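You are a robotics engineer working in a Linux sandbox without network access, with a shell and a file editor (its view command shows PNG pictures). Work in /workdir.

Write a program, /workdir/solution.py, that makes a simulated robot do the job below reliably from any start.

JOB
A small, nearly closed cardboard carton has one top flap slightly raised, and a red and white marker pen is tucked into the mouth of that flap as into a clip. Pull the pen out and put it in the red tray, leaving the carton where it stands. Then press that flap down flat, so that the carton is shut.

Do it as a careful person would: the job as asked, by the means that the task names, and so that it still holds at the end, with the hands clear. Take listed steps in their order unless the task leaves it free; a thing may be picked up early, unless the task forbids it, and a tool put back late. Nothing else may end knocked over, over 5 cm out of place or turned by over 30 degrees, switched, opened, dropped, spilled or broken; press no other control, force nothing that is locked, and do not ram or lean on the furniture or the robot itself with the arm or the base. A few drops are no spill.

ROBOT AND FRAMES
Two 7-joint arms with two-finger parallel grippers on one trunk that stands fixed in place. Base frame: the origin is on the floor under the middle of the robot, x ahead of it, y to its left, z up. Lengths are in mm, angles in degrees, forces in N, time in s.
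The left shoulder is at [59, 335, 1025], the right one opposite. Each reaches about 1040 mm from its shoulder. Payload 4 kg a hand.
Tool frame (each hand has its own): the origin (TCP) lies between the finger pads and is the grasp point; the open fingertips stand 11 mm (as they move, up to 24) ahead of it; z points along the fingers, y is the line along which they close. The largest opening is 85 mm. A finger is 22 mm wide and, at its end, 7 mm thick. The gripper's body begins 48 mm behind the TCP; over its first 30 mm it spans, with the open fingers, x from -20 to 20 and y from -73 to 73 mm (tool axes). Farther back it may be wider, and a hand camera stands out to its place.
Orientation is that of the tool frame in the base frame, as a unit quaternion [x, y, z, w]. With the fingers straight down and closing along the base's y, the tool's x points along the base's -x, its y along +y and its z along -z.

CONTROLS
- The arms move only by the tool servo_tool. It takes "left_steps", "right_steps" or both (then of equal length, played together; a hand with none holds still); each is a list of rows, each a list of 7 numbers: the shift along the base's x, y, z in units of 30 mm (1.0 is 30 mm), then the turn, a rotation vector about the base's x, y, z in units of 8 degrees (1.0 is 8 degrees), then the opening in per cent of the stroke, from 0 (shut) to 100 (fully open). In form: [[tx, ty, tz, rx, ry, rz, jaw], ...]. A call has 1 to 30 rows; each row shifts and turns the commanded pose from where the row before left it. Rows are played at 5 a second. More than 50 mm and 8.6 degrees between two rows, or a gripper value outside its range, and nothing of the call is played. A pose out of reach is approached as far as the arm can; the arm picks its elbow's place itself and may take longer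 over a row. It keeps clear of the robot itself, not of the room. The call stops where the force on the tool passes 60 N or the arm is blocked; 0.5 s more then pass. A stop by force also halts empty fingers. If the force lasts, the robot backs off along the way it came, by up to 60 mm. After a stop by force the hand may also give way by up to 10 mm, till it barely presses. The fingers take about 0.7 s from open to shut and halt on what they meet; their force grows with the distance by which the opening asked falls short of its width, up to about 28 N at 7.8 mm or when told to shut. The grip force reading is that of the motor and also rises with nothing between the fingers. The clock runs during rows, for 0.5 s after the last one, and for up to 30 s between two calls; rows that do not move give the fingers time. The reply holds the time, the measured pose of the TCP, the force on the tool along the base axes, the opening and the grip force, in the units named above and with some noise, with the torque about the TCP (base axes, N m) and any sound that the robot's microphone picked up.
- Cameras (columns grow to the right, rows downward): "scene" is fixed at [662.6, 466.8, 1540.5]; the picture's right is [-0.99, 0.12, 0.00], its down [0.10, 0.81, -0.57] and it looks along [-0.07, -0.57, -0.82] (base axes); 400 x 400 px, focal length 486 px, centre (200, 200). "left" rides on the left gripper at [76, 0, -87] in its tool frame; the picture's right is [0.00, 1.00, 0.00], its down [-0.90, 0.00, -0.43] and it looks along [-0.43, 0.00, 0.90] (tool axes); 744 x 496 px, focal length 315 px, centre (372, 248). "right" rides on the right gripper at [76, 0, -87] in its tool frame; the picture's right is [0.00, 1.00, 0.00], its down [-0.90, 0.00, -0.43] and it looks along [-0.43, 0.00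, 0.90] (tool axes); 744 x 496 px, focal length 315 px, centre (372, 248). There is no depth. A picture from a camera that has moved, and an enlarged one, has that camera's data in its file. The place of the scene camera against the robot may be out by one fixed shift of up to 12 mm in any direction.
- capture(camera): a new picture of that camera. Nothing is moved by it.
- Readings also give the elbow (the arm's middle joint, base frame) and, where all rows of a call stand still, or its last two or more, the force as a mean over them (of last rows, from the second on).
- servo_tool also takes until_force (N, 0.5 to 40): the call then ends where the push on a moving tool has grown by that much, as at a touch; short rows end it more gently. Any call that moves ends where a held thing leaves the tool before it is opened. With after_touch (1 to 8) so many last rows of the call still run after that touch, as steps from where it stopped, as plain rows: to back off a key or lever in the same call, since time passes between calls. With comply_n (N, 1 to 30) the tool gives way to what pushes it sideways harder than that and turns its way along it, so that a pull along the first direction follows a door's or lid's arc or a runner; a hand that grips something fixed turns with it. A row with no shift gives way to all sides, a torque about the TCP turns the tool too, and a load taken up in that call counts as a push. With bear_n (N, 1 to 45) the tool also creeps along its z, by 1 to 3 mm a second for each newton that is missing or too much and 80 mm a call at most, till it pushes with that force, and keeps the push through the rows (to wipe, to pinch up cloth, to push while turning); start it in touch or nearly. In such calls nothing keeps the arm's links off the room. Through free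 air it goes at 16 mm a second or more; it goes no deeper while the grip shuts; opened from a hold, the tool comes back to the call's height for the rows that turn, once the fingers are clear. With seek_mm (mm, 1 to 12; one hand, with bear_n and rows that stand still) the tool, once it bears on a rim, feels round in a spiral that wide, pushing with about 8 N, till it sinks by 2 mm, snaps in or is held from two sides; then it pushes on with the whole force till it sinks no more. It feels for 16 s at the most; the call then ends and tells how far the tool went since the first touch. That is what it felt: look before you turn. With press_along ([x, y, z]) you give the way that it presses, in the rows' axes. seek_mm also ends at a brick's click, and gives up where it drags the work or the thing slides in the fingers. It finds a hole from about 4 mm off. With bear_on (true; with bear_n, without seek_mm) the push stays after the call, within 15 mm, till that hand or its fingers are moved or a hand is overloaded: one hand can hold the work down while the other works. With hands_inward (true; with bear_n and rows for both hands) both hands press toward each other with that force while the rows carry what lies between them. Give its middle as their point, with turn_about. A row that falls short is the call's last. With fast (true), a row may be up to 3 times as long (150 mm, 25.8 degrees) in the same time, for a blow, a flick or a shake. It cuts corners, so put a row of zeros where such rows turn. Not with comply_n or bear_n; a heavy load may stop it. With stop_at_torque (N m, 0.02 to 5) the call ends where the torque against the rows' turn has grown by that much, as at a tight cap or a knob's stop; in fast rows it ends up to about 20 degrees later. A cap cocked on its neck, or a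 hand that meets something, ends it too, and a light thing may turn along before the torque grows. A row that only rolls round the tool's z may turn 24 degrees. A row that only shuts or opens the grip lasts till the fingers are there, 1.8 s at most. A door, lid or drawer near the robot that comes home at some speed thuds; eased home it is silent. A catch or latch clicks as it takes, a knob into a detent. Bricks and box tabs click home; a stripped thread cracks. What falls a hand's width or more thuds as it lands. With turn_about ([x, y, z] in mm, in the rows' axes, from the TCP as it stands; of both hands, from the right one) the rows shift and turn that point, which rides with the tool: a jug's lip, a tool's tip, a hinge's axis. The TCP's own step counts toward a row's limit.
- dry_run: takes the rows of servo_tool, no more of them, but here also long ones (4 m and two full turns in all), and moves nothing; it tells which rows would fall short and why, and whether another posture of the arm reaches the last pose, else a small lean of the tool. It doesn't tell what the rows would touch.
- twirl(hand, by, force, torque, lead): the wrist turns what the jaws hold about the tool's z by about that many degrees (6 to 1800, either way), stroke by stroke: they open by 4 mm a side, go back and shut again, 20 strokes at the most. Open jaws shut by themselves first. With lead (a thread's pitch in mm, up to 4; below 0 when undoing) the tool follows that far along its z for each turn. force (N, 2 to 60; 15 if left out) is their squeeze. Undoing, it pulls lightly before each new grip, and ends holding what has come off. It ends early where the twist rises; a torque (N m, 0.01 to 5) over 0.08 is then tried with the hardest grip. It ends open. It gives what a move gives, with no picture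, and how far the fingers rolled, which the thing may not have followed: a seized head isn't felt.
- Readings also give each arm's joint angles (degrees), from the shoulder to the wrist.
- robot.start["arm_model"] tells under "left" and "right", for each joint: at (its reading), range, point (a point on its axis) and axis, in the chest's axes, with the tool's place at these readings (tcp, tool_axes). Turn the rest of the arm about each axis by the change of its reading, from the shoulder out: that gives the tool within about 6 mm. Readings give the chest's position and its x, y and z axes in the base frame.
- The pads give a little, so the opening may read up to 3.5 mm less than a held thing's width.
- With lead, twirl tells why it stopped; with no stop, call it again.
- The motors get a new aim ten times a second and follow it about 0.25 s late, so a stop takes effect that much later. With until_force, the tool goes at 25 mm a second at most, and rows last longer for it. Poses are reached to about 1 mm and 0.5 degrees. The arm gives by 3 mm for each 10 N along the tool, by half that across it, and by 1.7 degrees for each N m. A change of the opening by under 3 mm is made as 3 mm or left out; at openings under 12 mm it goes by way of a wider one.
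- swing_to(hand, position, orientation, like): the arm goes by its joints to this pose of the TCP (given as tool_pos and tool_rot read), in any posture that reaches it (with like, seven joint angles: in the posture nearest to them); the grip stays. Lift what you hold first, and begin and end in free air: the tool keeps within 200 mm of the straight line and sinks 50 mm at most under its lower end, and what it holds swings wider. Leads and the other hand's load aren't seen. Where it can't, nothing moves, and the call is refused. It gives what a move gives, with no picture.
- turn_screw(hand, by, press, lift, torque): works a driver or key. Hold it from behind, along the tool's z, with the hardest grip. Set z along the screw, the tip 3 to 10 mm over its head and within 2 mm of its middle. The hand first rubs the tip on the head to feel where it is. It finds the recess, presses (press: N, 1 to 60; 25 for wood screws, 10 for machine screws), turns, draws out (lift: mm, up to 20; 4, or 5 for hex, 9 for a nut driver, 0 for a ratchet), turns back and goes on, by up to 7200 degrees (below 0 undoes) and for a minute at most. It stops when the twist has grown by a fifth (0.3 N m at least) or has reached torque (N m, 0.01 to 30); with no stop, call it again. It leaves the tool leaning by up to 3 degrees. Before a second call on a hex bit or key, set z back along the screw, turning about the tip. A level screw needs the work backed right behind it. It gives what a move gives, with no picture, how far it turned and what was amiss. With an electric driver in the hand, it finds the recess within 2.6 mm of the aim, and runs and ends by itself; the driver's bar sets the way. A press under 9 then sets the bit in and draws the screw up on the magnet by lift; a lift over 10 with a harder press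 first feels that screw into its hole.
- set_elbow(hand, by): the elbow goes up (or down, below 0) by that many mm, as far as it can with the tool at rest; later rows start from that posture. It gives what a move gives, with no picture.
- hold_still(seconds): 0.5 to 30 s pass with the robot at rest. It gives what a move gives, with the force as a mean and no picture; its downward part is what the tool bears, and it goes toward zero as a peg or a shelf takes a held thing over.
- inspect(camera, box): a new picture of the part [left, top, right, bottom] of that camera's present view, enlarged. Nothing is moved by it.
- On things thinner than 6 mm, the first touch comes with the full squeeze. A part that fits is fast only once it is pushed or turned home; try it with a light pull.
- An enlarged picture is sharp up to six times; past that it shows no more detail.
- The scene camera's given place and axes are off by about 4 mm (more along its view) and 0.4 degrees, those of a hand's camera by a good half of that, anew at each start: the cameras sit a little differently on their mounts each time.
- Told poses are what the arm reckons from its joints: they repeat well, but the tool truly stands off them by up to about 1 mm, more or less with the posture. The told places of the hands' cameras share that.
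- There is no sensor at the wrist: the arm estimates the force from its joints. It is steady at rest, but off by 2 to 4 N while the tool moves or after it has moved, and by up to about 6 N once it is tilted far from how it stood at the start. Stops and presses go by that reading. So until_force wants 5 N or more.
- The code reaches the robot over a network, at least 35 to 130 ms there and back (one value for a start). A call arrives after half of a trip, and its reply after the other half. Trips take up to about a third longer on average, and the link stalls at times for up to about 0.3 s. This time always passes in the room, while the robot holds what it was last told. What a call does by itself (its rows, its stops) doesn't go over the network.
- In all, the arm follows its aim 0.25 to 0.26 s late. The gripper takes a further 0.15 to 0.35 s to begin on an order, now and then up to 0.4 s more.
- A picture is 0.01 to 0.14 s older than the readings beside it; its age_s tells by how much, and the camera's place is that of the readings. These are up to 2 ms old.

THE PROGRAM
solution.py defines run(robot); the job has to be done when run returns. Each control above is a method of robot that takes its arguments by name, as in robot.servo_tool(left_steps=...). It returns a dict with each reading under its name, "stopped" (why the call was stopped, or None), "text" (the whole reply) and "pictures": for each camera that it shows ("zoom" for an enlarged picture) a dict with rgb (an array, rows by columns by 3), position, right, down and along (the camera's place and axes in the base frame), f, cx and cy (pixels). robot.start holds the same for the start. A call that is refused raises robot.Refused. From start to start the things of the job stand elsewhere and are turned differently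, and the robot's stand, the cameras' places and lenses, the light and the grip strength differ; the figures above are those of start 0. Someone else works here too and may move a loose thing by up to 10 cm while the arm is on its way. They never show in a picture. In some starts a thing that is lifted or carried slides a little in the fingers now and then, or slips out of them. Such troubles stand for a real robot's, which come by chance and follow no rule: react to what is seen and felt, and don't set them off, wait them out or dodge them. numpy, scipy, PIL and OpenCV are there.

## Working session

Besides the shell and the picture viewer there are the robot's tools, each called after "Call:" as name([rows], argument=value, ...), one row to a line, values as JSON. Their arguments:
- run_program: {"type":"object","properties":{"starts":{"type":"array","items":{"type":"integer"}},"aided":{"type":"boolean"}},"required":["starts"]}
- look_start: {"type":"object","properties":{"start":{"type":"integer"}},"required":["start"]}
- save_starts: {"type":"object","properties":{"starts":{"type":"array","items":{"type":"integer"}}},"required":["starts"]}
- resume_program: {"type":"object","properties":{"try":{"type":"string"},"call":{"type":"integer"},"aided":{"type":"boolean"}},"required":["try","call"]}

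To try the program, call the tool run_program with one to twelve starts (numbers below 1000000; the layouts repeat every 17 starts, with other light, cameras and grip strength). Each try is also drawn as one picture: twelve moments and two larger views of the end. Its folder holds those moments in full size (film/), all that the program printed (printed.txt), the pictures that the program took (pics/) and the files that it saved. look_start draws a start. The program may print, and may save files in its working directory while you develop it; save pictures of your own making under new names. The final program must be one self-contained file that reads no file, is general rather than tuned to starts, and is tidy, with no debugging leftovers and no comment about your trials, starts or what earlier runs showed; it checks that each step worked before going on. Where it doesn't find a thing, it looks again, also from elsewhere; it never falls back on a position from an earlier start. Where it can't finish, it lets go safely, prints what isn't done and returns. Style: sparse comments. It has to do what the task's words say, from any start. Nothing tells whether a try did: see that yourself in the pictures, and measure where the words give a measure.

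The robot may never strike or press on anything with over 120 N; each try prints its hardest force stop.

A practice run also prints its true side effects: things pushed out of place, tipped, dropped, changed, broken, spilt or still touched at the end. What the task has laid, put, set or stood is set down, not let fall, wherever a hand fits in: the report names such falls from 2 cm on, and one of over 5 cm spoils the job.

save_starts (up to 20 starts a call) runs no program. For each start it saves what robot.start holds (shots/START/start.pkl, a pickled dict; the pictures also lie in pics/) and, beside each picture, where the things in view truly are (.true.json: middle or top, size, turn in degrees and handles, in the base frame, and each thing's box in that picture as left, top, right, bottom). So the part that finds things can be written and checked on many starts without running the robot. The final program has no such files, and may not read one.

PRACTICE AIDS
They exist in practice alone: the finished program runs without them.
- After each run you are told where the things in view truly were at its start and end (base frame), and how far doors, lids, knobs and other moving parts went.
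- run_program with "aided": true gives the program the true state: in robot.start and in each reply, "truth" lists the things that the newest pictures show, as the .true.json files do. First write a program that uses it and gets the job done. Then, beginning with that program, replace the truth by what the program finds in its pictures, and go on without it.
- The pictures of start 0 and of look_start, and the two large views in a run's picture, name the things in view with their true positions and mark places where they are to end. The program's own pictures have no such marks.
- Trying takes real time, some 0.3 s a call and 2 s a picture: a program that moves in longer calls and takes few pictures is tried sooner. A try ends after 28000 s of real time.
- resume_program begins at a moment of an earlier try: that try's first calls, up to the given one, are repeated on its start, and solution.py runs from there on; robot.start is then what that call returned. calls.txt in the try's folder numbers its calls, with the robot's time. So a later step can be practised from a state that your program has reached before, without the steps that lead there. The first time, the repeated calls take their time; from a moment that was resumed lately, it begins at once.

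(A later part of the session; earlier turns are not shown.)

Call:
run_program(starts=[1,2,3,4,5,6,9,11,14,15], aided=true)

```text
start 1: the program ran to its end; ended at 24 s after 13 calls; force stops 0; side effects: none; picture: runs/005_start1/film.png
truly, at the start (base frame, mm): marker pen middle [763.0, -143.0, 845.0], turned -90.0 degrees; red reject tray top [821.0, 59.0, 783.0], turned -148.0 degrees; screw carton back flap middle [794.0, -120.0, 845.0], turned to -65.0 degrees (shut -90.0, open 0.0); screw carton right flap middle [770.0, -165.0, 832.0], turned to -90.0 degrees (shut -90.0, open 13.0); screw carton front flap middle [748.0, -120.0, 835.0], turned to -90.0 degrees (shut -90.0, open 5.0); screw carton left flap middle [770.0, -75.0, 832.0], turned to -90.0 degrees (shut -90.0, open 0.0); red reject tray middle [821.0, 59.0, 795.0], turned -148.0 degrees; screw carton middle [770.0, -120.0, 807.0], turned -90.0 degrees
truly, at the end (base frame, mm): marker pen middle [763.0, -143.0, 845.0], turned -90.0 degrees; red reject tray top [821.0, 59.0, 783.0], turned -148.0 degrees; screw carton back flap middle [794.0, -120.0, 845.0], turned to -65.0 degrees (shut -90.0, open 0.0); screw carton right flap middle [770.0, -165.0, 832.0], turned to -90.0 degrees (shut -90.0, open 13.0); screw carton front flap middle [748.0, -120.0, 835.0], turned to -90.0 degrees (shut -90.0, open 5.0); red reject tray middle [821.0, 59.0, 795.0], turned -148.0 degrees; screw carton middle [770.0, -120.0, 807.0], turned -90.0 degrees; screw carton left flap middle [770.0, -75.0, 832.0], turned to -90.0 degrees (shut -90.0, open 0.0); cross-head screwdriver middle [970.0, 134.0, 792.0], turned -96.0 degrees; cable gland middle [966.0, -242.0, 792.0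], turned 125.0 degrees; screw middle [960.0, -320.0, 785.0], turned -87.0 degrees; screw middle [970.0, -308.0, 785.0], turned 158.0 degrees; gasket carton front flap middle [1078.0, 73.0, 858.0], turned to 8.0 degrees (shut -90.0, open 8.0); screw middle [981.0, 271.0, 824.0], turned 91.0 degrees; screw middle [980.0, -330.0, 785.0], turned -2.0 degrees; socket lid middle [1001.0, 262.0, 805.0], turned to -0.0 degrees (shut 0.0, open 115.0)
truly, parts that move: screw carton back flap turns from -90 (shut) to 0 (open) degrees: -65 at the start, -65 to -65 on the way, -65 at the end; screw carton right flap turns from -90 (shut) to 13 (open) degrees: -90 at the start, -90 to -90 on the way, -90 at the end; screw carton front flap turns from -90 (shut) to 5 (open) degrees: -90 at the start, -90 to -90 on the way, -90 at the end; screw carton left flap turns from -90 (shut) to 0 (open) degrees: -90 at the start, -90 to -90 on the way, -90 at the end; socket lid turns from 0 (shut) to 115 (open) degrees: -0 at the start, -0 to -0 on the way, -0 at the end; gasket carton front flap turns from -90 (shut) to 8 (open) degrees: 8 at the start, 8 to 8 on the way, 8 at the end
5.7 left True [ 700.  230. 1010.] [698.6, 229.1, 1008.1] [14.6, 28.7, 4.8, 83.3, 5.1, 38.6, -14.2] [0.6, 1.2, 0.6] 85.3 None []
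11.3 right True [ 700. -200. 1010.] [700.1, -199.4, 1009.3] [4.9, 31.0, -16.5, 80.8, 25.3, 42.4, -31.8] [0.5, 0.8, -2.1] 85.3 None []
12.8 right True [ 733. -173.  920.] [733.6, -172.2, 919.8] [9.6, 40.9, -12.6, 80.0, 30.9, 34.0, -39.1] [-0.5, 1.9, -1.9] 85.3 None []
16.0 right True [ 737.3 -205.   915.5] [736.1, -205.4, 914.3] [-5.9, 50.3, -39.6, 67.4, 43.6, 56.0, 52.7] [2.4, 1.8, -0.5] 85.3 None []
21.5 right True [ 737.3 -205.   915.5] [736.7, -204.7, 915.1] [13.4, 44.2, 2.0, 68.4, 4.1, 47.8, -104.8] [1.1, 1.6, -1.9] 85.3 None []
23.4 left True [791.  59. 920.] [790.0, 58.7, 919.0] [29.0, 52.8, 9.4, 54.4, 6.9, 45.8, -28.6] [1.3, 2.2, 1.4] 85.3 None []

start 2: the program ran to its end; ended at 23 s after 13 calls; force stops 0; side effects: none; picture: runs/005_start2/film.png
truly, at the start (base frame, mm): marker pen middle [813.0, -143.0, 845.0], turned -90.0 degrees; red reject tray top [796.0, 179.0, 783.0], turned 169.0 degrees; screw carton back flap middle [844.0, -120.0, 845.0], turned to -65.0 degrees (shut -90.0, open 0.0); screw carton front flap middle [798.0, -120.0, 835.0], turned to -90.0 degrees (shut -90.0, open 5.0); screw carton right flap middle [820.0, -165.0, 832.0], turned to -90.0 degrees (shut -90.0, open 13.0); screw carton left flap middle [820.0, -75.0, 832.0], turned to -90.0 degrees (shut -90.0, open 0.0); screw carton middle [820.0, -120.0, 807.0], turned -90.0 degrees; red reject tray middle [796.0, 179.0, 795.0], turned 169.0 degrees
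truly, at the end (base frame, mm): marker pen middle [813.0, -143.0, 845.0], turned -90.0 degrees; red reject tray top [796.0, 179.0, 783.0], turned 169.0 degrees; screw carton back flap middle [844.0, -120.0, 845.0], turned to -65.0 degrees (shut -90.0, open 0.0); screw carton right flap middle [820.0, -165.0, 832.0], turned to -90.0 degrees (shut -90.0, open 13.0); screw carton front flap middle [798.0, -120.0, 835.0], turned to -90.0 degrees (shut -90.0, open 5.0); red reject tray middle [796.0, 179.0, 795.0], turned 169.0 degrees; screw carton middle [820.0, -120.0, 807.0], turned -90.0 degrees; screw carton left flap middle [820.0, -75.0, 832.0], turned to -90.0 degrees (shut -90.0, open 0.0); cable gland middle [1016.0, -242.0, 792.0], turned 125.0 degrees; screw middle [1010.0, -320.0, 785.0], turned -87.0 degrees; screw middle [1020.0, -308.0, 785.0], turned 158.0 degrees; cross-head screwdriver middle [1020.0, 134.0, 792.0], turned -96.0 degrees; screw middle [1030.0, -330.0, 785.0], turned -2.0 degrees; socket lid middle [1051.0, 262.0, 805.0], turned to -0.0 degrees (shut 0.0, open 115.0); lidded socket middle [1049.0, 279.0, 805.0], turned -105.0 degrees; grey parts tray middle [1055.0, -320.0, 787.0], turned -90.0 degrees
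truly, parts that move: screw carton back flap turns from -90 (shut) to 0 (open) degrees: -65 at the start, -65 to -65 on the way, -65 at the end; screw carton front flap turns from -90 (shut) to 5 (open) degrees: -90 at the start, -90 to -90 on the way, -90 at the end; screw carton right flap turns from -90 (shut) to 13 (open) degrees: -90 at the start, -90 to -90 on the way, -90 at the end; screw carton left flap turns from -90 (shut) to 0 (open) degrees: -90 at the start, -90 to -90 on the way, -90 at the end; socket lid turns from 0 (shut) to 115 (open) degrees: -0 at the start, -0 to -0 on the way, -0 at the end
5.6 left True [ 700.  230. 1010.] [701.4, 229.8, 1009.6] [20.8, 29.3, 15.0, 82.5, -4.1, 39.6, -7.0] [0.0, 0.2, 1.3] 85.1 None []
11.2 right True [ 700. -200. 1010.] [699.7, -200.7, 1010.2] [7.1, 30.4, -12.3, 80.8, 21.2, 42.0, -28.3] [0.5, 2.0, 1.7] 85.1 None []
12.9 right True [ 783. -173.  920.] [783.2, -173.4, 920.2] [10.6, 46.6, -9.4, 67.7, 22.9, 38.9, -29.5] [-0.5, 0.6, 1.6] 85.1 None []
16.2 right True [ 787.3 -205.   915.5] [786.6, -205.6, 916.0] [-1.3, 55.5, -33.7, 52.5, 37.4, 60.7, 61.3] [0.6, 0.8, -0.5] 85.1 None []
21.7 right True [ 787.3 -205.   915.5] [786.6, -206.9, 915.5] [12.3, 51.2, 3.1, 53.8, 1.4, 55.3, -101.4] [2.4, 1.3, -0.4] 85.1 None []
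23.3 left True [766. 179. 920.] [767.0, 177.8, 919.1] [23.9, 44.3, 16.5, 73.2, -7.2, 34.6, -9.9] [0.0, -1.4, 0.8] 85.1 None []

start 3: the program ran to its end; ended at 23 s after 13 calls; force stops 0; side effects: none; picture: runs/005_start3/film.png
truly, at the start (base frame, mm): marker pen middle [713.0, -143.0, 845.0], turned -90.0 degrees; red reject tray top [725.0, 213.0, 783.0], turned -39.0 degrees; screw carton back flap middle [744.0, -120.0, 845.0], turned to -65.0 degrees (shut -90.0, open 0.0); screw carton front flap middle [698.0, -120.0, 835.0], turned to -90.0 degrees (shut -90.0, open 5.0); screw carton right flap middle [720.0, -165.0, 832.0], turned to -90.0 degrees (shut -90.0, open 13.0); screw carton left flap middle [720.0, -74.0, 832.0], turned to -90.0 degrees (shut -90.0, open 0.0); screw carton middle [720.0, -120.0, 807.0], turned -90.0 degrees; red reject tray middle [725.0, 213.0, 795.0], turned -39.0 degrees
truly, at the end (base frame, mm): marker pen middle [713.0, -143.0, 845.0], turned -90.0 degrees; red reject tray top [725.0, 213.0, 783.0], turned -39.0 degrees; screw carton back flap middle [744.0, -120.0, 845.0], turned to -65.0 degrees (shut -90.0, open 0.0); screw carton right flap middle [720.0, -165.0, 832.0], turned to -90.0 degrees (shut -90.0, open 13.0); screw carton front flap middle [698.0, -120.0, 835.0], turned to -90.0 degrees (shut -90.0, open 5.0); red reject tray middle [725.0, 213.0, 795.0], turned -39.0 degrees; screw carton middle [720.0, -120.0, 807.0], turned -90.0 degrees; screw carton left flap middle [720.0, -74.0, 832.0], turned to -90.0 degrees (shut -90.0, open 0.0); cable gland middle [916.0, -242.0, 792.0], turned 125.0 degrees; screw middle [910.0, -319.0, 785.0], turned -87.0 degrees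; socket lid middle [951.0, 262.0, 805.0], turned to -0.0 degrees (shut 0.0, open 115.0); screw middle [920.0, -307.0, 785.0], turned 158.0 degrees; lidded socket middle [949.0, 279.0, 805.0], turned -105.0 degrees; gasket middle [949.0, 274.0, 805.0], turned -99.0 degrees; cross-head screwdriver middle [920.0, 134.0, 792.0], turned -96.0 degrees; socket with one screw standing middle [950.0, 295.0, 805.0], turned -100.0 degrees
truly, parts that move: screw carton back flap turns from -90 (shut) to 0 (open) degrees: -65 at the start, -65 to -65 on the way, -65 at the end; screw carton front flap turns from -90 (shut) to 5 (open) degrees: -90 at the start, -90 to -90 on the way, -90 at the end; screw carton right flap turns from -90 (shut) to 13 (open) degrees: -90 at the start, -90 to -90 on the way, -90 at the end; screw carton left flap turns from -90 (shut) to 0 (open) degrees: -90 at the start, -90 to -90 on the way, -90 at the end; socket lid turns from 0 (shut) to 115 (open) degrees: -0 at the start, -0 to -0 on the way, -0 at the end
5.6 left True [ 700.  230. 1010.] [700.0, 228.0, 1008.9] [1.8, 30.2, -15.9, 82.1, 22.3, 41.2, -27.1] [-0.9, -0.7, -0.6] 85.3 None []
11.3 right True [ 700. -200. 1010.] [701.0, -198.8, 1009.7] [12.0, 30.1, -4.5, 80.7, 14.7, 41.0, -24.0] [0.7, -1.7, -1.9] 85.3 None []
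12.9 right True [ 683. -173.  920.] [683.9, -171.6, 919.3] [18.9, 34.7, 0.9, 90.9, 18.7, 26.9, -33.0] [-0.7, -0.9, -0.4] 85.3 None []
16.2 right True [ 687.3 -205.   915.5] [687.6, -204.0, 916.0] [-3.2, 42.0, -30.1, 79.2, 35.0, 47.9, 52.7] [1.0, -0.7, -1.3] 85.3 None []
21.8 right True [ 687.3 -205.   915.5] [687.6, -204.4, 915.6] [22.1, 38.4, 15.0, 80.8, -7.9, 42.2, -97.1] [-0.8, -1.5, -0.9] 85.3 None []
23.1 left True [695. 213. 920.] [695.2, 211.4, 918.9] [7.9, 35.3, -9.2, 90.7, 27.3, 27.5, -35.5] [-0.5, -0.3, -0.1] 85.3 None []

start 4: the program ran to its end; ended at 24 s after 13 calls; force stops 0; side effects: none; picture: runs/005_start4/film.png
truly, at the start (base frame, mm): marker pen middle [813.0, -193.0, 845.0], turned -90.0 degrees; red reject tray top [856.0, 104.0, 783.0], turned 8.0 degrees; screw carton back flap middle [844.0, -170.0, 845.0], turned to -65.0 degrees (shut -90.0, open 0.0); screw carton front flap middle [798.0, -170.0, 835.0], turned to -90.0 degrees (shut -90.0, open 5.0); screw carton right flap middle [820.0, -215.0, 832.0], turned to -90.0 degrees (shut -90.0, open 13.0); screw carton left flap middle [820.0, -125.0, 832.0], turned to -90.0 degrees (shut -90.0, open 0.0); screw carton middle [820.0, -170.0, 807.0], turned -90.0 degrees
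truly, at the end (base frame, mm): marker pen middle [813.0, -193.0, 845.0], turned -90.0 degrees; red reject tray top [856.0, 104.0, 783.0], turned 8.0 degrees; screw carton back flap middle [844.0, -170.0, 845.0], turned to -65.0 degrees (shut -90.0, open 0.0); screw carton right flap middle [820.0, -215.0, 832.0], turned to -90.0 degrees (shut -90.0, open 13.0); screw carton front flap middle [798.0, -170.0, 835.0], turned to -90.0 degrees (shut -90.0, open 5.0); red reject tray middle [856.0, 104.0, 795.0], turned 8.0 degrees; screw carton middle [820.0, -170.0, 807.0], turned -90.0 degrees; screw carton left flap middle [820.0, -125.0, 832.0], turned to -90.0 degrees (shut -90.0, open 0.0); cross-head screwdriver middle [1020.0, 84.0, 792.0], turned -96.0 degrees; screw middle [1031.0, 221.0, 824.0], turned 91.0 degrees; cable gland middle [1016.0, -292.0, 792.0], turned 125.0 degrees; socket lid middle [1051.0, 212.0, 805.0], turned to -0.0 degrees (shut 0.0, open 115.0); gasket middle [1050.0, 224.0, 805.0], turned -99.0 degrees; lidded socket middle [1049.0, 229.0, 805.0], turned -105.0 degrees; screw middle [1010.0, -370.0, 785.0], turned -87.0 degrees; screw middle [1020.0, -358.0, 785.0], turned 158.0 degrees
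truly, parts that move: screw carton back flap turns from -90 (shut) to 0 (open) degrees: -65 at the start, -65 to -65 on the way, -65 at the end; screw carton front flap turns from -90 (shut) to 5 (open) degrees: -90 at the start, -90 to -90 on the way, -90 at the end; screw carton right flap turns from -90 (shut) to 13 (open) degrees: -90 at the start, -90 to -90 on the way, -90 at the end; screw carton left flap turns from -90 (shut) to 0 (open) degrees: -90 at the start, -90 to -90 on the way, -90 at the end; socket lid turns from 0 (shut) to 115 (open) degrees: -0 at the start, -0 to -0 on the way, -0 at the end
5.6 left True [ 700.  230. 1010.] [701.1, 229.7, 1011.0] [24.2, 29.3, 20.3, 83.3, -8.5, 39.0, -3.9] [-3.0, -1.6, -0.2] 85.3 None []
11.2 right True [ 700. -200. 1010.] [701.1, -200.0, 1010.1] [6.8, 30.6, -12.7, 80.6, 21.4, 41.9, -28.6] [-1.6, 0.3, -2.5] 85.3 None []
13.1 right True [ 783. -223.  920.] [784.1, -223.5, 919.9] [4.5, 45.4, -11.4, 70.7, 22.1, 36.5, -24.7] [1.0, -2.2, -3.5] 85.3 None []
16.5 right True [ 787.3 -255.   915.5] [787.6, -256.6, 916.7] [-6.8, 54.9, -35.4, 54.4, 37.4, 59.8, 65.1] [1.2, -1.8, -1.3] 85.3 None []
22.0 right True [ 787.3 -255.   915.5] [787.7, -255.7, 916.3] [7.7, 50.3, 2.4, 55.5, 0.5, 54.4, -96.6] [-2.0, -1.0, -1.0] 85.3 None []
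23.8 left True [826. 104. 920.] [827.2, 104.5, 921.3] [27.7, 56.1, 21.1, 48.7, -9.9, 48.5, -15.4] [-0.4, 0.1, 1.0] 85.3 None []

start 5: the program ran to its end; ended at 24 s after 13 calls; force stops 0; side effects: none; picture: runs/005_start5/film.png
truly, at the start (base frame, mm): marker pen middle [763.0, -193.0, 845.0], turned -90.0 degrees; red reject tray top [733.0, 56.0, 783.0], turned 8.0 degrees; screw carton back flap middle [794.0, -170.0, 845.0], turned to -65.0 degrees (shut -90.0, open 0.0); red reject tray middle [733.0, 56.0, 795.0], turned 8.0 degrees; screw carton left flap middle [770.0, -125.0, 832.0], turned to -90.0 degrees (shut -90.0, open 0.0); screw carton front flap middle [748.0, -170.0, 835.0], turned to -90.0 degrees (shut -90.0, open 5.0); screw carton middle [770.0, -170.0, 807.0], turned -90.0 degrees; screw carton right flap middle [770.0, -215.0, 832.0], turned to -90.0 degrees (shut -90.0, open 13.0)
truly, at the end (base frame, mm): marker pen middle [763.0, -193.0, 845.0], turned -90.0 degrees; red reject tray top [733.0, 56.0, 783.0], turned 8.0 degrees; screw carton back flap middle [794.0, -170.0, 845.0], turned to -65.0 degrees (shut -90.0, open 0.0); screw carton right flap middle [770.0, -215.0, 832.0], turned to -90.0 degrees (shut -90.0, open 13.0); screw carton front flap middle [748.0, -170.0, 835.0], turned to -90.0 degrees (shut -90.0, open 5.0); red reject tray middle [733.0, 56.0, 795.0], turned 8.0 degrees; screw middle [788.0, -220.0, 786.0], turned 36.0 degrees; screw middle [791.0, -219.0, 788.0], turned 171.0 degrees; screw carton middle [770.0, -170.0, 807.0], turned -90.0 degrees; screw carton left flap middle [770.0, -125.0, 832.0], turned to -90.0 degrees (shut -90.0, open 0.0); cable gland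 middle [966.0, -292.0, 792.0], turned 125.0 degrees; screw middle [960.0, -370.0, 785.0], turned -87.0 degrees; screw middle [970.0, -358.0, 785.0], turned 158.0 degrees; cross-head screwdriver middle [970.0, 84.0, 792.0], turned -96.0 degrees; screw middle [980.0, -380.0, 785.0], turned -2.0 degrees; grey parts tray middle [1005.0, -370.0, 787.0], turned -90.0 degrees
truly, parts that move: screw carton back flap turns from -90 (shut) to 0 (open) degrees: -65 at the start, -65 to -65 on the way, -65 at the end; screw carton left flap turns from -90 (shut) to 0 (open) degrees: -90 at the start, -90 to -90 on the way, -90 at the end; screw carton front flap turns from -90 (shut) to 5 (open) degrees: -90 at the start, -90 to -90 on the way, -90 at the end; screw carton right flap turns from -90 (shut) to 13 (open) degrees: -90 at the start, -90 to -90 on the way, -90 at the end; socket lid turns from 0 (shut) to 115 (open) degrees: -0 at the start, -0 to -0 on the way, -0 at the end
5.6 left True [ 700.  230. 1010.] [700.7, 229.4, 1009.7] [25.9, 29.7, 23.0, 83.2, -10.8, 39.4, -2.0] [0.3, -0.9, 1.2] 85.0 None []
11.2 right True [ 700. -200. 1010.] [700.5, -199.8, 1010.4] [3.1, 31.3, -19.4, 80.7, 27.6, 43.0, -33.1] [0.4, -1.4, 1.0] 85.0 None []
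12.7 right True [ 733. -223.  920.] [732.7, -223.2, 920.8] [2.5, 39.6, -15.4, 83.0, 30.4, 31.7, -34.1] [1.8, -0.3, 0.3] 85.0 None []
15.9 right True [ 737.3 -255.   915.5] [737.2, -256.2, 917.2] [-12.2, 49.8, -41.6, 68.9, 43.5, 55.4, 56.7] [0.7, 0.2, 0.9] 85.0 None []
21.4 right True [ 737.3 -255.   915.5] [737.2, -255.7, 916.7] [6.6, 43.0, -1.2, 70.5, 4.2, 46.5, -100.0] [-0.1, -1.1, 0.0] 85.0 None []
23.9 left True [703.  56. 920.] [704.3, 56.1, 919.7] [43.7, 43.9, 27.2, 76.5, -8.5, 35.6, -22.2] [0.9, -1.6, 1.1] 85.0 None []

start 6: the program ran to its end; ended at 23 s after 13 calls; force stops 0; side effects: none; picture: runs/005_start6/film.png
truly, at the start (base frame, mm): marker pen middle [713.0, -93.0, 845.0], turned -90.0 degrees; red reject tray top [766.0, 223.0, 783.0], turned -84.0 degrees; screw carton back flap middle [744.0, -70.0, 845.0], turned to -65.0 degrees (shut -90.0, open 0.0); screw carton front flap middle [698.0, -70.0, 835.0], turned to -90.0 degrees (shut -90.0, open 5.0); screw carton right flap middle [720.0, -115.0, 832.0], turned to -90.0 degrees (shut -90.0, open 13.0); screw carton left flap middle [720.0, -25.0, 832.0], turned to -90.0 degrees (shut -90.0, open 0.0); screw carton middle [720.0, -70.0, 807.0], turned -90.0 degrees; red reject tray middle [766.0, 223.0, 795.0], turned -84.0 degrees
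truly, at the end (base frame, mm): marker pen middle [713.0, -93.0, 845.0], turned -90.0 degrees; red reject tray top [766.0, 223.0, 783.0], turned -84.0 degrees; screw carton back flap middle [744.0, -70.0, 845.0], turned to -65.0 degrees (shut -90.0, open 0.0); screw carton right flap middle [720.0, -115.0, 832.0], turned to -90.0 degrees (shut -90.0, open 13.0); screw carton front flap middle [698.0, -70.0, 835.0], turned to -90.0 degrees (shut -90.0, open 5.0); red reject tray middle [766.0, 223.0, 795.0], turned -84.0 degrees; screw carton middle [720.0, -70.0, 807.0], turned -90.0 degrees; screw carton left flap middle [720.0, -25.0, 832.0], turned to -90.0 degrees (shut -90.0, open 0.0); screw middle [931.0, 321.0, 824.0], turned 91.0 degrees; cross-head screwdriver middle [920.0, 184.0, 792.0], turned -96.0 degrees; socket lid middle [951.0, 312.0, 805.0], turned to -0.0 degrees (shut 0.0, open 115.0); gasket middle [950.0, 324.0, 805.0], turned -99.0 degrees; lidded socket middle [949.0, 329.0, 805.0], turned -105.0 degrees; cable gland middle [916.0, -192.0, 792.0], turned 125.0 degrees; socket with one screw standing middle [950.0, 345.0, 805.0], turned -100.0 degrees; screw middle [910.0, -270.0, 785.0], turned -87.0 degrees
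truly, parts that move: screw carton back flap turns from -90 (shut) to 0 (open) degrees: -65 at the start, -65 to -65 on the way, -65 at the end; screw carton front flap turns from -90 (shut) to 5 (open) degrees: -90 at the start, -90 to -90 on the way, -90 at the end; screw carton right flap turns from -90 (shut) to 13 (open) degrees: -90 at the start, -90 to -90 on the way, -90 at the end; screw carton left flap turns from -90 (shut) to 0 (open) degrees: -90 at the start, -90 to -90 on the way, -90 at the end; socket lid turns from 0 (shut) to 115 (open) degrees: -0 at the start, -0 to -0 on the way, -0 at the end; socket lid turns from 0 (shut) to 115 (open) degrees: -0 at the start, -0 to -0 on the way, -0 at the end; socket lid turns from 0 (shut) to 115 (open) degrees: -0 at the start, -0 to -0 on the way, -0 at the end
5.6 left True [ 700.  230. 1010.] [698.6, 230.7, 1009.9] [3.6, 29.5, -12.6, 82.6, 19.9, 40.5, -25.1] [-0.9, -0.8, -2.1] 85.1 None []
11.2 right True [ 700. -200. 1010.] [700.8, -200.0, 1010.3] [16.8, 29.8, 3.0, 80.8, 9.3, 40.7, -20.3] [-0.2, 1.1, -1.5] 85.1 None []
12.7 right True [ 683. -123.  920.] [684.3, -123.2, 921.1] [29.1, 36.6, 8.7, 87.1, 13.5, 29.6, -33.7] [-0.3, 0.4, -0.8] 85.1 None []
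16.1 right True [ 687.3 -155.   915.5] [688.5, -155.2, 916.6] [6.7, 41.9, -21.6, 76.2, 29.2, 48.0, 52.6] [-0.2, 1.8, -0.3] 85.1 None []
21.6 right True [ 687.3 -155.   915.5] [687.8, -154.9, 916.8] [31.4, 40.8, 23.6, 77.5, -13.9, 45.2, -97.7] [0.1, 1.6, -1.4] 85.1 None []
22.9 left True [736. 223. 920.] [735.3, 223.6, 920.9] [6.3, 39.3, -8.7, 82.4, 22.6, 30.9, -28.2] [0.2, -1.5, -2.3] 85.1 None []

start 9: the program ran to its end; ended at 24 s after 13 calls; force stops 0; side effects: none; picture: runs/005_start9/film.png
truly, at the start (base frame, mm): marker pen middle [763.0, -143.0, 845.0], turned -90.0 degrees; red reject tray top [828.0, 285.0, 783.0], turned 151.0 degrees; screw carton back flap middle [794.0, -120.0, 845.0], turned to -65.0 degrees (shut -90.0, open 0.0); screw carton front flap middle [748.0, -120.0, 835.0], turned to -90.0 degrees (shut -90.0, open 5.0); screw carton right flap middle [770.0, -165.0, 832.0], turned to -90.0 degrees (shut -90.0, open 13.0); screw carton left flap middle [770.0, -74.0, 832.0], turned to -90.0 degrees (shut -90.0, open 0.0); screw carton middle [770.0, -120.0, 807.0], turned -90.0 degrees
truly, at the end (base frame, mm): marker pen middle [763.0, -143.0, 845.0], turned -90.0 degrees; red reject tray top [828.0, 285.0, 783.0], turned 151.0 degrees; screw carton back flap middle [794.0, -120.0, 845.0], turned to -65.0 degrees (shut -90.0, open 0.0); screw carton right flap middle [770.0, -165.0, 832.0], turned to -90.0 degrees (shut -90.0, open 13.0); screw carton front flap middle [748.0, -120.0, 835.0], turned to -90.0 degrees (shut -90.0, open 5.0); red reject tray middle [828.0, 285.0, 795.0], turned 151.0 degrees; screw carton middle [770.0, -120.0, 807.0], turned -90.0 degrees; screw carton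 left flap middle [770.0, -74.0, 832.0], turned to -90.0 degrees (shut -90.0, open 0.0); screw middle [980.0, 271.0, 824.0], turned 91.0 degrees; lidded socket middle [999.0, 279.0, 805.0], turned -105.0 degrees; socket with one screw standing middle [1000.0, 295.0, 805.0], turned -100.0 degrees; gasket middle [999.0, 274.0, 805.0], turned -99.0 degrees; socket lid middle [1001.0, 262.0, 805.0], turned to -0.0 degrees (shut 0.0, open 115.0); cable gland middle [966.0, -242.0, 792.0], turned 125.0 degrees; screw middle [960.0, -319.0, 785.0], turned -87.0 degrees; screw middle [970.0, -307.0, 785.0], turned 158.0 degrees
truly, parts that move: screw carton back flap turns from -90 (shut) to 0 (open) degrees: -65 at the start, -65 to -65 on the way, -65 at the end; screw carton front flap turns from -90 (shut) to 5 (open) degrees: -90 at the start, -90 to -90 on the way, -90 at the end; screw carton right flap turns from -90 (shut) to 13 (open) degrees: -90 at the start, -90 to -90 on the way, -90 at the end; screw carton left flap turns from -90 (shut) to 0 (open) degrees: -90 at the start, -90 to -90 on the way, -90 at the end; socket lid turns from 0 (shut) to 115 (open) degrees: -0 at the start, -0 to -0 on the way, -0 at the end; socket lid turns from 0 (shut) to 115 (open) degrees: -0 at the start, -0 to -0 on the way, -0 at the end; socket lid turns from 0 (shut) to 115 (open) degrees: -0 at the start, -0 to -0 on the way, -0 at the end; gland carton front flap turns from -90 (shut) to 11 (open) degrees: 11 at the start, 11 to 11 on the way, 11 at the end
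5.6 left True [ 700.  230. 1010.] [699.5, 229.7, 1009.6] [18.0, 28.7, 10.2, 83.3, 0.4, 38.6, -10.5] [0.2, 0.1, -0.4] 85.2 None []
11.4 right True [ 700. -200. 1010.] [701.2, -199.8, 1009.9] [13.3, 30.0, -2.5, 80.7, 13.7, 41.0, -23.6] [0.5, -0.6, 0.3] 85.2 None []
12.9 right True [ 733. -173.  920.] [733.8, -171.9, 920.1] [17.1, 40.1, 0.4, 80.1, 15.6, 31.9, -28.3] [-0.5, 0.0, 0.4] 85.2 None []
16.1 right True [ 737.3 -205.   915.5] [737.5, -205.4, 916.4] [-1.1, 47.6, -28.1, 67.1, 33.0, 52.8, 58.0] [0.7, 0.4, 1.1] 85.2 None []
21.6 right True [ 737.3 -205.   915.5] [737.5, -205.9, 916.9] [18.8, 44.4, 13.5, 68.4, -7.7, 48.3, -96.9] [-0.6, 0.0, 1.5] 85.2 None []
23.8 left True [798. 285. 920.] [797.6, 284.0, 920.4] [7.4, 45.3, 5.9, 69.7, -3.5, 35.1, -2.0] [0.0, 0.8, 0.1] 85.2 None []

start 11: the program ran to its end; ended at 25 s after 13 calls; force stops 0; side effects: none; picture: runs/005_start11/film.png
truly, at the start (base frame, mm): marker pen middle [763.0, -143.0, 845.0], turned -90.0 degrees; red reject tray top [820.0, 106.0, 783.0], turned 169.0 degrees; screw carton back flap middle [794.0, -120.0, 845.0], turned to -65.0 degrees (shut -90.0, open 0.0)
truly, at the end (base frame, mm): marker pen middle [763.0, -143.0, 845.0], turned -90.0 degrees; red reject tray top [820.0, 106.0, 783.0], turned 169.0 degrees; screw carton back flap middle [794.0, -120.0, 845.0], turned to -65.0 degrees (shut -90.0, open 0.0); screw carton right flap middle [770.0, -165.0, 832.0], turned to -90.0 degrees (shut -90.0, open 13.0); screw carton front flap middle [748.0, -120.0, 835.0], turned to -90.0 degrees (shut -90.0, open 5.0); red reject tray middle [820.0, 106.0, 795.0], turned 169.0 degrees; screw carton middle [770.0, -120.0, 807.0], turned -90.0 degrees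; screw carton left flap middle [770.0, -75.0, 832.0], turned to -90.0 degrees (shut -90.0, open 0.0); cross-head screwdriver middle [970.0, 134.0, 792.0], turned -96.0 degrees; cable gland middle [966.0, -242.0, 792.0], turned 125.0 degrees; screw middle [981.0, 271.0, 824.0], turned 91.0 degrees; screw middle [960.0, -320.0, 785.0], turned -87.0 degrees; socket lid middle [1001.0, 262.0, 805.0], turned to -0.0 degrees (shut 0.0, open 115.0); screw middle [970.0, -308.0, 785.0], turned 158.0 degrees; gasket middle [1000.0, 274.0, 805.0], turned -99.0 degrees; lidded socket middle [999.0, 279.0, 805.0], turned -105.0 degrees
truly, parts that move: screw carton back flap turns from -90 (shut) to 0 (open) degrees: -65 at the start, -65 to -65 on the way, -65 at the end; screw carton left flap turns from -90 (shut) to 0 (open) degrees: -90 at the start, -90 to -90 on the way, -90 at the end; socket lid turns from 0 (shut) to 115 (open) degrees: -0 at the start, -0 to -0 on the way, -0 at the end; screw carton front flap turns from -90 (shut) to 5 (open) degrees: -90 at the start, -90 to -90 on the way, -90 at the end; screw carton right flap turns from -90 (shut) to 13 (open) degrees: -90 at the start, -90 to -90 on the way, -90 at the end; gasket carton front flap turns from -90 (shut) to 8 (open) degrees: 8 at the start, 8 to 8 on the way, 8 at the end
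5.7 left True [ 700.  230. 1010.] [701.3, 230.4, 1009.6] [22.3, 29.3, 17.7, 82.9, -7.0, 39.3, -4.5] [-2.1, 0.7, -0.6] 85.2 None []
12.0 right True [ 700. -200. 1010.] [698.9, -202.3, 1010.7] [1.5, 31.3, -21.5, 81.1, 28.8, 43.1, -33.8] [-2.9, -1.7, -1.0] 85.2 None []
14.0 right True [ 733. -173.  920.] [732.3, -174.5, 921.4] [7.7, 40.9, -15.4, 80.3, 33.3, 34.5, -40.4] [-2.6, -1.8, -2.0] 85.2 None []
18.0 right True [ 737.3 -205.   915.5] [736.3, -206.7, 916.4] [-7.0, 51.0, -42.4, 67.0, 46.0, 57.5, 51.4] [-1.0, 0.0, -0.9] 85.2 None []
23.4 right True [ 737.3 -205.   915.5] [736.1, -206.7, 917.2] [10.9, 44.0, -2.5, 68.5, 8.0, 48.0, -106.8] [-1.5, -1.1, -0.8] 85.2 None []
25.0 left True [790. 106. 920.] [791.3, 106.2, 920.7] [29.7, 50.7, 19.7, 60.0, -7.1, 42.7, -17.0] [-1.2, 1.9, 0.1] 85.2 None []

start 14: the program ran to its end; ended at 24 s after 13 calls; force stops 0; side effects: none; picture: runs/005_start14/film.png
truly, at the start (base frame, mm): marker pen middle [763.0, -93.0, 845.0], turned -90.0 degrees; red reject tray top [720.0, 333.0, 783.0], turned -9.0 degrees; screw carton back flap middle [794.0, -70.0, 845.0], turned to -65.0 degrees (shut -90.0, open 0.0); red reject tray middle [720.0, 333.0, 795.0], turned -9.0 degrees; screw carton front flap middle [748.0, -70.0, 835.0], turned to -90.0 degrees (shut -90.0, open 5.0)
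truly, at the end (base frame, mm): marker pen middle [763.0, -93.0, 845.0], turned -90.0 degrees; red reject tray top [720.0, 333.0, 783.0], turned -9.0 degrees; screw carton back flap middle [794.0, -70.0, 845.0], turned to -65.0 degrees (shut -90.0, open 0.0); screw carton right flap middle [770.0, -115.0, 832.0], turned to -90.0 degrees (shut -90.0, open 13.0); screw carton front flap middle [748.0, -70.0, 835.0], turned to -90.0 degrees (shut -90.0, open 5.0); red reject tray middle [720.0, 333.0, 795.0], turned -9.0 degrees; screw carton middle [770.0, -70.0, 807.0], turned -90.0 degrees; screw carton left flap middle [770.0, -25.0, 832.0], turned to -90.0 degrees (shut -90.0, open 0.0); cable gland middle [966.0, -192.0, 792.0], turned 125.0 degrees; screw middle [960.0, -270.0, 785.0], turned -87.0 degrees; screw middle [970.0, -258.0, 785.0], turned 158.0 degrees; screw middle [980.0, -280.0, 785.0], turned -2.0 degrees; grey parts tray middle [1005.0, -270.0, 787.0], turned -90.0 degrees; socket box middle [1040.0, -200.0, 804.0], turned -87.0 degrees; lidded socket middle [999.0, 329.0, 805.0], turned -105.0 degrees; gasket middle [1042.0, -270.0, 784.0], turned -96.0 degrees
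truly, parts that move: screw carton back flap turns from -90 (shut) to 0 (open) degrees: -65 at the start, -65 to -65 on the way, -65 at the end; screw carton front flap turns from -90 (shut) to 5 (open) degrees: -90 at the start, -90 to -90 on the way, -90 at the end; screw carton left flap turns from -90 (shut) to 0 (open) degrees: -90 at the start, -90 to -90 on the way, -90 at the end; screw carton right flap turns from -90 (shut) to 13 (open) degrees: -90 at the start, -90 to -90 on the way, -90 at the end; gland carton front flap turns from -90 (shut) to 11 (open) degrees: 11 at the start, 11 to 11 on the way, 11 at the end; gasket carton front flap turns from -90 (shut) to 8 (open) degrees: 8 at the start, 8 to 8 on the way, 8 at the end; socket lid turns from 0 (shut) to 115 (open) degrees: -0 at the start, -0 to -0 on the way, -0 at the end
5.6 left True [ 700.  230. 1010.] [701.6, 228.4, 1009.9] [14.1, 29.0, 4.1, 82.3, 5.2, 39.3, -14.3] [-1.0, 1.6, 1.1] 85.0 None []
11.2 right True [ 700. -200. 1010.] [700.3, -200.7, 1009.8] [18.4, 29.6, 5.9, 81.3, 6.3, 40.1, -17.8] [0.4, -2.5, 0.1] 85.0 None []
13.1 right True [ 733. -123.  920.] [732.7, -123.9, 920.3] [26.6, 41.9, 9.1, 76.8, 8.0, 33.7, -26.8] [0.8, -1.3, 0.8] 85.0 None []
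16.4 right True [ 737.3 -155.   915.5] [736.5, -157.1, 916.7] [8.1, 47.3, -18.4, 64.5, 25.0, 52.4, 59.1] [0.6, -0.7, -0.5] 85.0 None []
22.0 right True [ 737.3 -155.   915.5] [736.8, -156.6, 916.6] [28.0, 46.9, 23.7, 65.3, -15.7, 51.2, -96.5] [0.2, -0.4, -0.4] 85.0 None []
23.8 left True [690. 333. 920.] [691.1, 330.9, 919.7] [-1.3, 32.7, -1.5, 94.8, 1.7, 22.6, -1.2] [-0.9, 1.1, 1.9] 85.0 None []

start 15: the program ran to its end; ended at 25 s after 13 calls; force stops 0; side effects: none; picture: runs/005_start15/film.png
truly, at the start (base frame, mm): marker pen middle [763.0, -143.0, 845.0], turned -90.0 degrees; red reject tray top [761.0, 324.0, 783.0], turned -171.0 degrees; screw carton back flap middle [794.0, -120.0, 845.0], turned to -65.0 degrees (shut -90.0, open 0.0)
truly, at the end (base frame, mm): marker pen middle [763.0, -143.0, 845.0], turned -90.0 degrees; red reject tray top [761.0, 324.0, 783.0], turned -171.0 degrees; screw carton back flap middle [794.0, -120.0, 845.0], turned to -65.0 degrees (shut -90.0, open 0.0); screw carton right flap middle [770.0, -165.0, 832.0], turned to -90.0 degrees (shut -90.0, open 13.0); screw carton front flap middle [748.0, -120.0, 835.0], turned to -90.0 degrees (shut -90.0, open 5.0); red reject tray middle [761.0, 324.0, 795.0], turned -171.0 degrees; screw carton middle [770.0, -120.0, 807.0], turned -90.0 degrees; screw carton left flap middle [770.0, -75.0, 832.0], turned to -90.0 degrees (shut -90.0, open 0.0); cable gland middle [966.0, -242.0, 792.0], turned 125.0 degrees; screw middle [960.0, -320.0, 785.0], turned -87.0 degrees; screw middle [970.0, -308.0, 785.0], turned 158.0 degrees; socket with one screw standing middle [1000.0, 295.0, 805.0], turned -100.0 degrees; lidded socket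 middle [999.0, 279.0, 805.0], turned -105.0 degrees; socket lid middle [1001.0, 262.0, 805.0], turned to -0.0 degrees (shut 0.0, open 115.0); screw middle [980.0, -330.0, 785.0], turned -2.0 degrees; grey parts tray middle [1005.0, -320.0, 787.0], turned -90.0 degrees
truly, parts that move: screw carton back flap turns from -90 (shut) to 0 (open) degrees: -65 at the start, -65 to -65 on the way, -65 at the end; screw carton left flap turns from -90 (shut) to 0 (open) degrees: -90 at the start, -90 to -90 on the way, -90 at the end; socket lid turns from 0 (shut) to 115 (open) degrees: -0 at the start, -0 to -0 on the way, -0 at the end; screw carton front flap turns from -90 (shut) to 5 (open) degrees: -90 at the start, -90 to -90 on the way, -90 at the end; gland carton front flap turns from -90 (shut) to 11 (open) degrees: 11 at the start, 11 to 11 on the way, 11 at the end; screw carton right flap turns from -90 (shut) to 13 (open) degrees: -90 at the start, -90 to -90 on the way, -90 at the end
5.6 left True [ 700.  230. 1010.] [699.2, 229.5, 1010.1] [16.9, 28.7, 8.4, 83.1, 2.0, 38.9, -11.9] [0.8, 1.9, 0.3] 85.2 None []
11.5 right True [ 700. -200. 1010.] [700.6, -199.2, 1009.8] [12.8, 29.9, -3.3, 81.1, 14.0, 40.6, -23.2] [0.0, 0.5, 0.7] 85.2 None []
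13.3 right True [ 733. -173.  920.] [733.5, -173.4, 919.9] [16.6, 40.0, -0.1, 80.5, 16.0, 31.5, -27.9] [0.5, -0.8, 0.5] 85.2 None []
16.8 right True [ 737.3 -205.   915.5] [736.8, -205.7, 915.4] [-1.5, 47.7, -28.6, 67.1, 32.9, 52.9, 58.5] [0.5, -1.6, -0.6] 85.2 None []
22.8 right True [ 737.3 -205.   915.5] [737.7, -205.7, 916.2] [18.8, 44.4, 13.5, 68.5, -8.0, 48.1, -96.6] [-0.6, -0.6, -0.9] 85.2 None []
24.5 left True [731. 324. 920.] [730.2, 324.8, 920.4] [1.8, 36.8, 2.2, 86.6, -2.2, 26.5, 1.3] [0.9, 1.7, 0.2] 85.2 None []
```

```bash
cd /workdir; ls runs/005_start1; cat > loadlogs.py <<'EOF'
import pickle,glob,numpy as np
def logs(pat='runs/005_start*'):
    out={}
    for d in sorted(glob.glob(pat),key=lambda s:int(s.split('start')[1])):
        f=glob.glob(d+'/**/log.pkl',recursive=True)
        if f: out[int(d.split('start')[1])]=pickle.load(open(f[0],'rb'))
    return out
EOF
python3 -c "
from loadlogs import *
import cv2
L=logs()
ims=[L[1][0],L[4][1],L[11][3],L[15][4],L[6][5],L[9][6]]
ims=[cv2.resize(e['pic']['rgb'],(620,413)) for e in ims]
cv2.imwrite('m.png',np.vstack([np.hstack(ims[i:i+2]) for i in (0,2,4)])[...,::-1])
"
```

```text
calls.txt
film
film.png
log.pkl
pics
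printed.txt
solution.py
```

View /workdir/m.png

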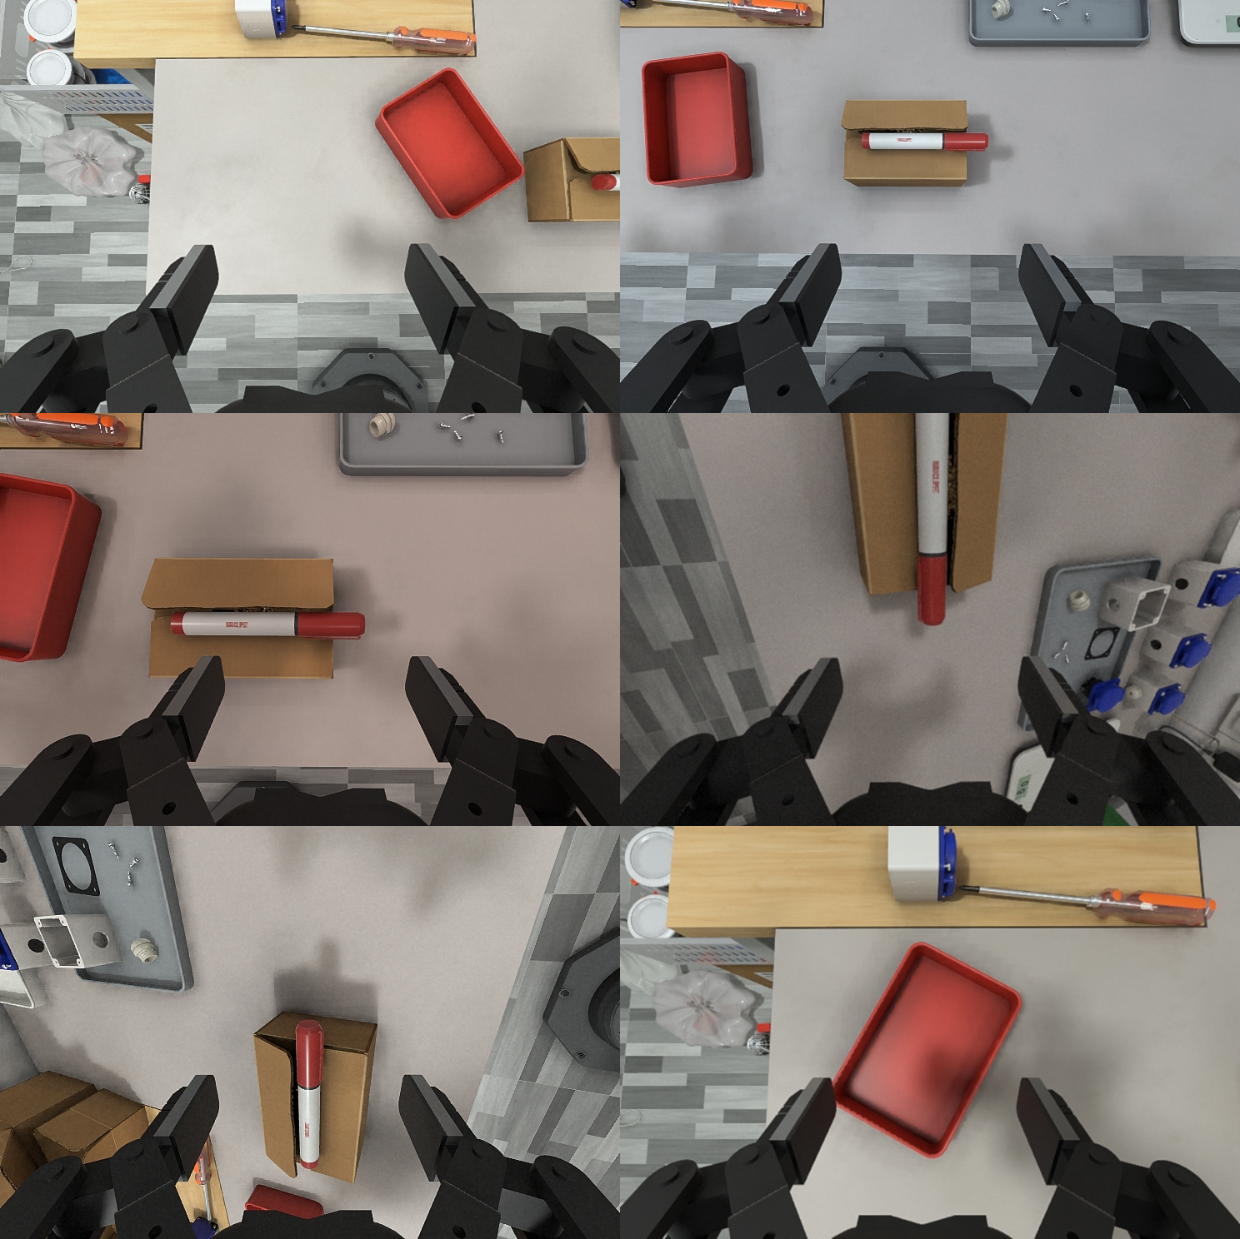

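```bash
cd /workdir; cat > t_col.py <<'EOF'
from loadlogs import *
import cv2
L=logs()
import matplotlib; matplotlib.use('Agg')
EOF
python3 -c "import matplotlib; print(matplotlib.__version__)"
cat > t_col.py <<'EOF'
from loadlogs import *
import cv2
L=logs()
def proj(p,P):
    d=np.array(P,float)-p['position']; z=d@p['along']
    return np.array([p['cx']+p['f']*(d@p['right'])/z,p['cy']+p['f']*(d@p['down'])/z])
def bal(rgb):
    im=cv2.GaussianBlur(rgb.astype(np.float32),(0,0),0.7)
    s=im[::4,::4].reshape(-1,3); mx=s.max(1); mn=s.min(1)
    ok=((mx-mn)<0.3*mx)&(mx>np.percentile(mx,45))
    w=np.median(s[ok],0)
    return im/w,w
for k,log in L.items():
    T={t['name']:t for e in log for t in e['truth']}
    c=np.array(T['marker pen']['centre']); t=np.array(T['red reject tray'].get('top') or T['red reject tray']['centre']); t[2]=783
    for e,pts in ((log[3],dict(cap=c+[0,-45,8],barrel=c+[0,-5,8],box=c+[-25,20,-10],flap=c+[30,20,0],table=c+[0,-150,-65])),(log[6],dict(tray=t)),(log[2],dict(cap=c+[0,-45,8],box=c+[-25,20,-10],tray=t))):
        im,w=bal(e['pic']['rgb']); s=f"{k} {e['cam']} {w.round()} "
        for n,P in pts.items():
            u,v=proj(e['pic'],P).round().astype(int)
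            try: r,g,b=im[v,u]
            except: continue
            S=r+g+b; s+=f"{n} {S/3:.2f} {(r-g)/S:.2f} {(g-b)/S:.2f} | "
        if e['tag']=='near': s+=f"finger {im[350,215].mean():.2f} {im[310,233].mean():.2f}"
        print(s)
EOF
python3 t_col.py
```

```text
1 right [181. 179. 175.] cap 0.54 0.36 0.00 | barrel 1.24 -0.02 -0.01 | box 0.71 0.07 0.10 | flap 0.70 0.07 0.11 | table 1.05 -0.00 0.00 | finger 0.61 0.63
1 left [201. 198. 190.] tray 0.66 0.30 0.01 | 
1 scene [197. 195. 190.] cap 0.43 0.33 0.04 | box 0.67 0.09 0.11 | tray 0.70 0.37 0.03 | 
2 right [184. 174. 169.] cap 0.51 0.35 -0.00 | barrel 1.20 -0.02 -0.00 | box 0.65 0.08 0.11 | flap 0.63 0.08 0.11 | table 1.04 0.00 -0.00 | finger 0.56 0.59
2 left [180. 171. 168.] tray 0.67 0.31 0.01 | 
2 scene [159. 156. 152.] cap 0.49 0.36 0.02 | box 0.92 0.03 0.03 | tray 0.68 0.35 0.02 | 
3 right [205. 190. 176.] cap 0.59 0.29 0.00 | barrel 1.18 -0.02 -0.01 | box 0.67 0.07 0.11 | flap 0.66 0.08 0.11 | table 1.03 0.00 -0.00 | finger 0.23 0.29
3 left [200. 180. 165.] tray 0.70 0.28 0.01 | 
3 scene [173. 174. 173.] cap 0.60 0.32 0.01 | box 0.31 -0.01 -0.00 | tray 0.61 0.39 0.03 | 
4 right [167. 168. 170.] cap 0.48 0.38 0.00 | barrel 1.15 -0.02 -0.00 | box 0.66 0.08 0.10 | flap 0.65 0.08 0.10 | table 1.01 0.00 0.00 | finger 0.53 0.57
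4 left [182. 178. 175.] tray 0.66 0.32 0.01 | 
4 scene [157. 154. 150.] cap 1.07 0.01 0.00 | box 0.94 0.03 0.04 | tray 0.75 0.28 0.01 | 
5 right [179. 179. 181.] cap 0.59 0.30 0.00 | barrel 1.21 -0.01 -0.00 | box 0.69 0.08 0.11 | flap 0.67 0.07 0.10 | table 1.02 0.00 -0.00 | finger 0.58 0.58
5 left [198. 196. 202.] tray 0.65 0.30 0.01 | 
5 scene [189. 187. 189.] cap 0.83 0.09 0.03 | box 0.79 0.08 0.11 | tray 0.62 0.26 0.01 | 
6 right [158. 152. 146.] cap 0.51 0.36 0.01 | barrel 1.22 -0.02 -0.00 | box 0.65 0.09 0.10 | flap 0.64 0.09 0.10 | table 1.04 0.00 -0.00 | finger 0.53 0.57
6 left [155. 149. 141.] tray 0.65 0.31 0.02 | 
6 scene [150. 142. 134.] cap 0.37 -0.02 -0.01 | box 0.28 0.08 0.08 | tray 0.64 0.38 0.02 | 
9 right [165. 157. 144.] cap 0.58 0.29 0.00 | barrel 1.22 -0.02 -0.00 | box 0.67 0.08 0.11 | flap 0.65 0.08 0.11 | table 1.02 0.00 -0.00 | finger 0.55 0.57
9 left [169. 167. 160.] tray 0.64 0.30 0.01 | 
9 scene [154. 149. 142.] cap 0.78 0.19 0.00 | box 0.65 0.09 0.11 | tray 0.71 0.31 0.01 | 
11 right [157. 141. 133.] cap 0.48 0.35 0.01 | barrel 1.10 -0.02 -0.01 | box 0.61 0.08 0.11 | flap 0.61 0.09 0.11 | table 1.08 0.00 -0.00 | finger 0.53 0.54
11 left [153. 143. 140.] tray 0.65 0.33 0.02 | 
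11 scene [147. 140. 137.] cap 0.58 0.16 0.07 | box 0.63 0.09 0.11 | tray 0.76 0.29 0.01 | 
14 right [136. 136. 128.] cap 0.55 0.34 0.01 | barrel 1.26 -0.02 -0.00 | box 0.67 0.08 0.11 | flap 0.67 0.09 0.10 | table 1.01 0.00 -0.00 | finger 0.56 0.53
14 left [164. 151. 137.] tray 0.69 0.29 0.01 | 
14 scene [160. 152. 143.] cap 0.52 0.33 0.01 | box 0.66 0.10 0.11 | tray 0.72 0.31 0.02 | 
15 right [131. 124. 119.] cap 0.51 0.34 0.01 | barrel 1.16 -0.02 0.00 | box 0.64 0.09 0.11 | flap 0.62 0.09 0.11 | table 1.00 0.00 0.00 | finger 0.54 0.55
15 left [164. 160. 151.] tray 0.70 0.29 0.01 | 
15 scene [149. 148. 142.] cap 0.45 0.30 0.01 | box 0.65 0.09 0.11 | tray 0.78 0.27 0.01 | Traceback (most recent call last):
  File "<string>", line 1, in <module>
    import matplotlib; print(matplotlib.__version__)
    ^^^^^^^^^^^^^^^^^
ModuleNotFoundError: No module named 'matplotlib'
```

```bash
cd /workdir; cat > t_fing.py <<'EOF'
from loadlogs import *
import cv2
L=logs()
def proj(p,P):
    d=np.array(P,float)-p['position']; z=d@p['along']
    return np.stack([p['cx']+p['f']*(d@p['right'])/z,p['cy']+p['f']*(d@p['down'])/z],-1)
out=[]
for k in (1,3,11,15):
    e=L[k][3]; p,R=e['pose']['right']; w=e['w']['right']
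    im=cv2.resize(e['pic']['rgb'],None,fx=3,fy=3,interpolation=cv2.INTER_CUBIC)
    im=np.clip(255*(im/255.)**0.7,0,255).astype(np.uint8)
    for s in (-1,1):
        P=np.array([[11,s*(w/2+7),11],[11,s*w/2,11],[-11,s*w/2,11],[-11,s*w/2,-26.5],[11,s*w/2,-26.5],[11,s*w/2,11]])@R.T+p
        uv=proj(e['pic'],P)*3
        cv2.polylines(im,[uv.round().astype(np.int32)],False,(255,255,0),1)
    out.append(np.hstack([im[280*3:440*3,170*3:275*3],im[280*3:440*3,470*3:575*3]]))
    print(R.T@(e['pic']['position']-p), R.T@e['pic']['along'])
cv2.imwrite('m.png',np.vstack([np.hstack(out[:2]),np.hstack(out[2:])])[...,::-1])
EOF
python3 t_fing.py
```

```text
[ 74.80113234  -0.3        -88.04959171] [-0.43318162 -0.0011      0.90122172]
[ 75.25394233  -0.51828953 -88.11081397] [-0.42934746 -0.00122986  0.90310105]
[ 75.92127367   0.88130291 -88.0306964 ] [-4.27879919e-01 -8.65019930e-04  9.03895374e-01]
[ 76.49336168  -1.09380944 -87.76348443] [-4.31536880e-01 -7.92971677e-04  9.02175788e-01]
```

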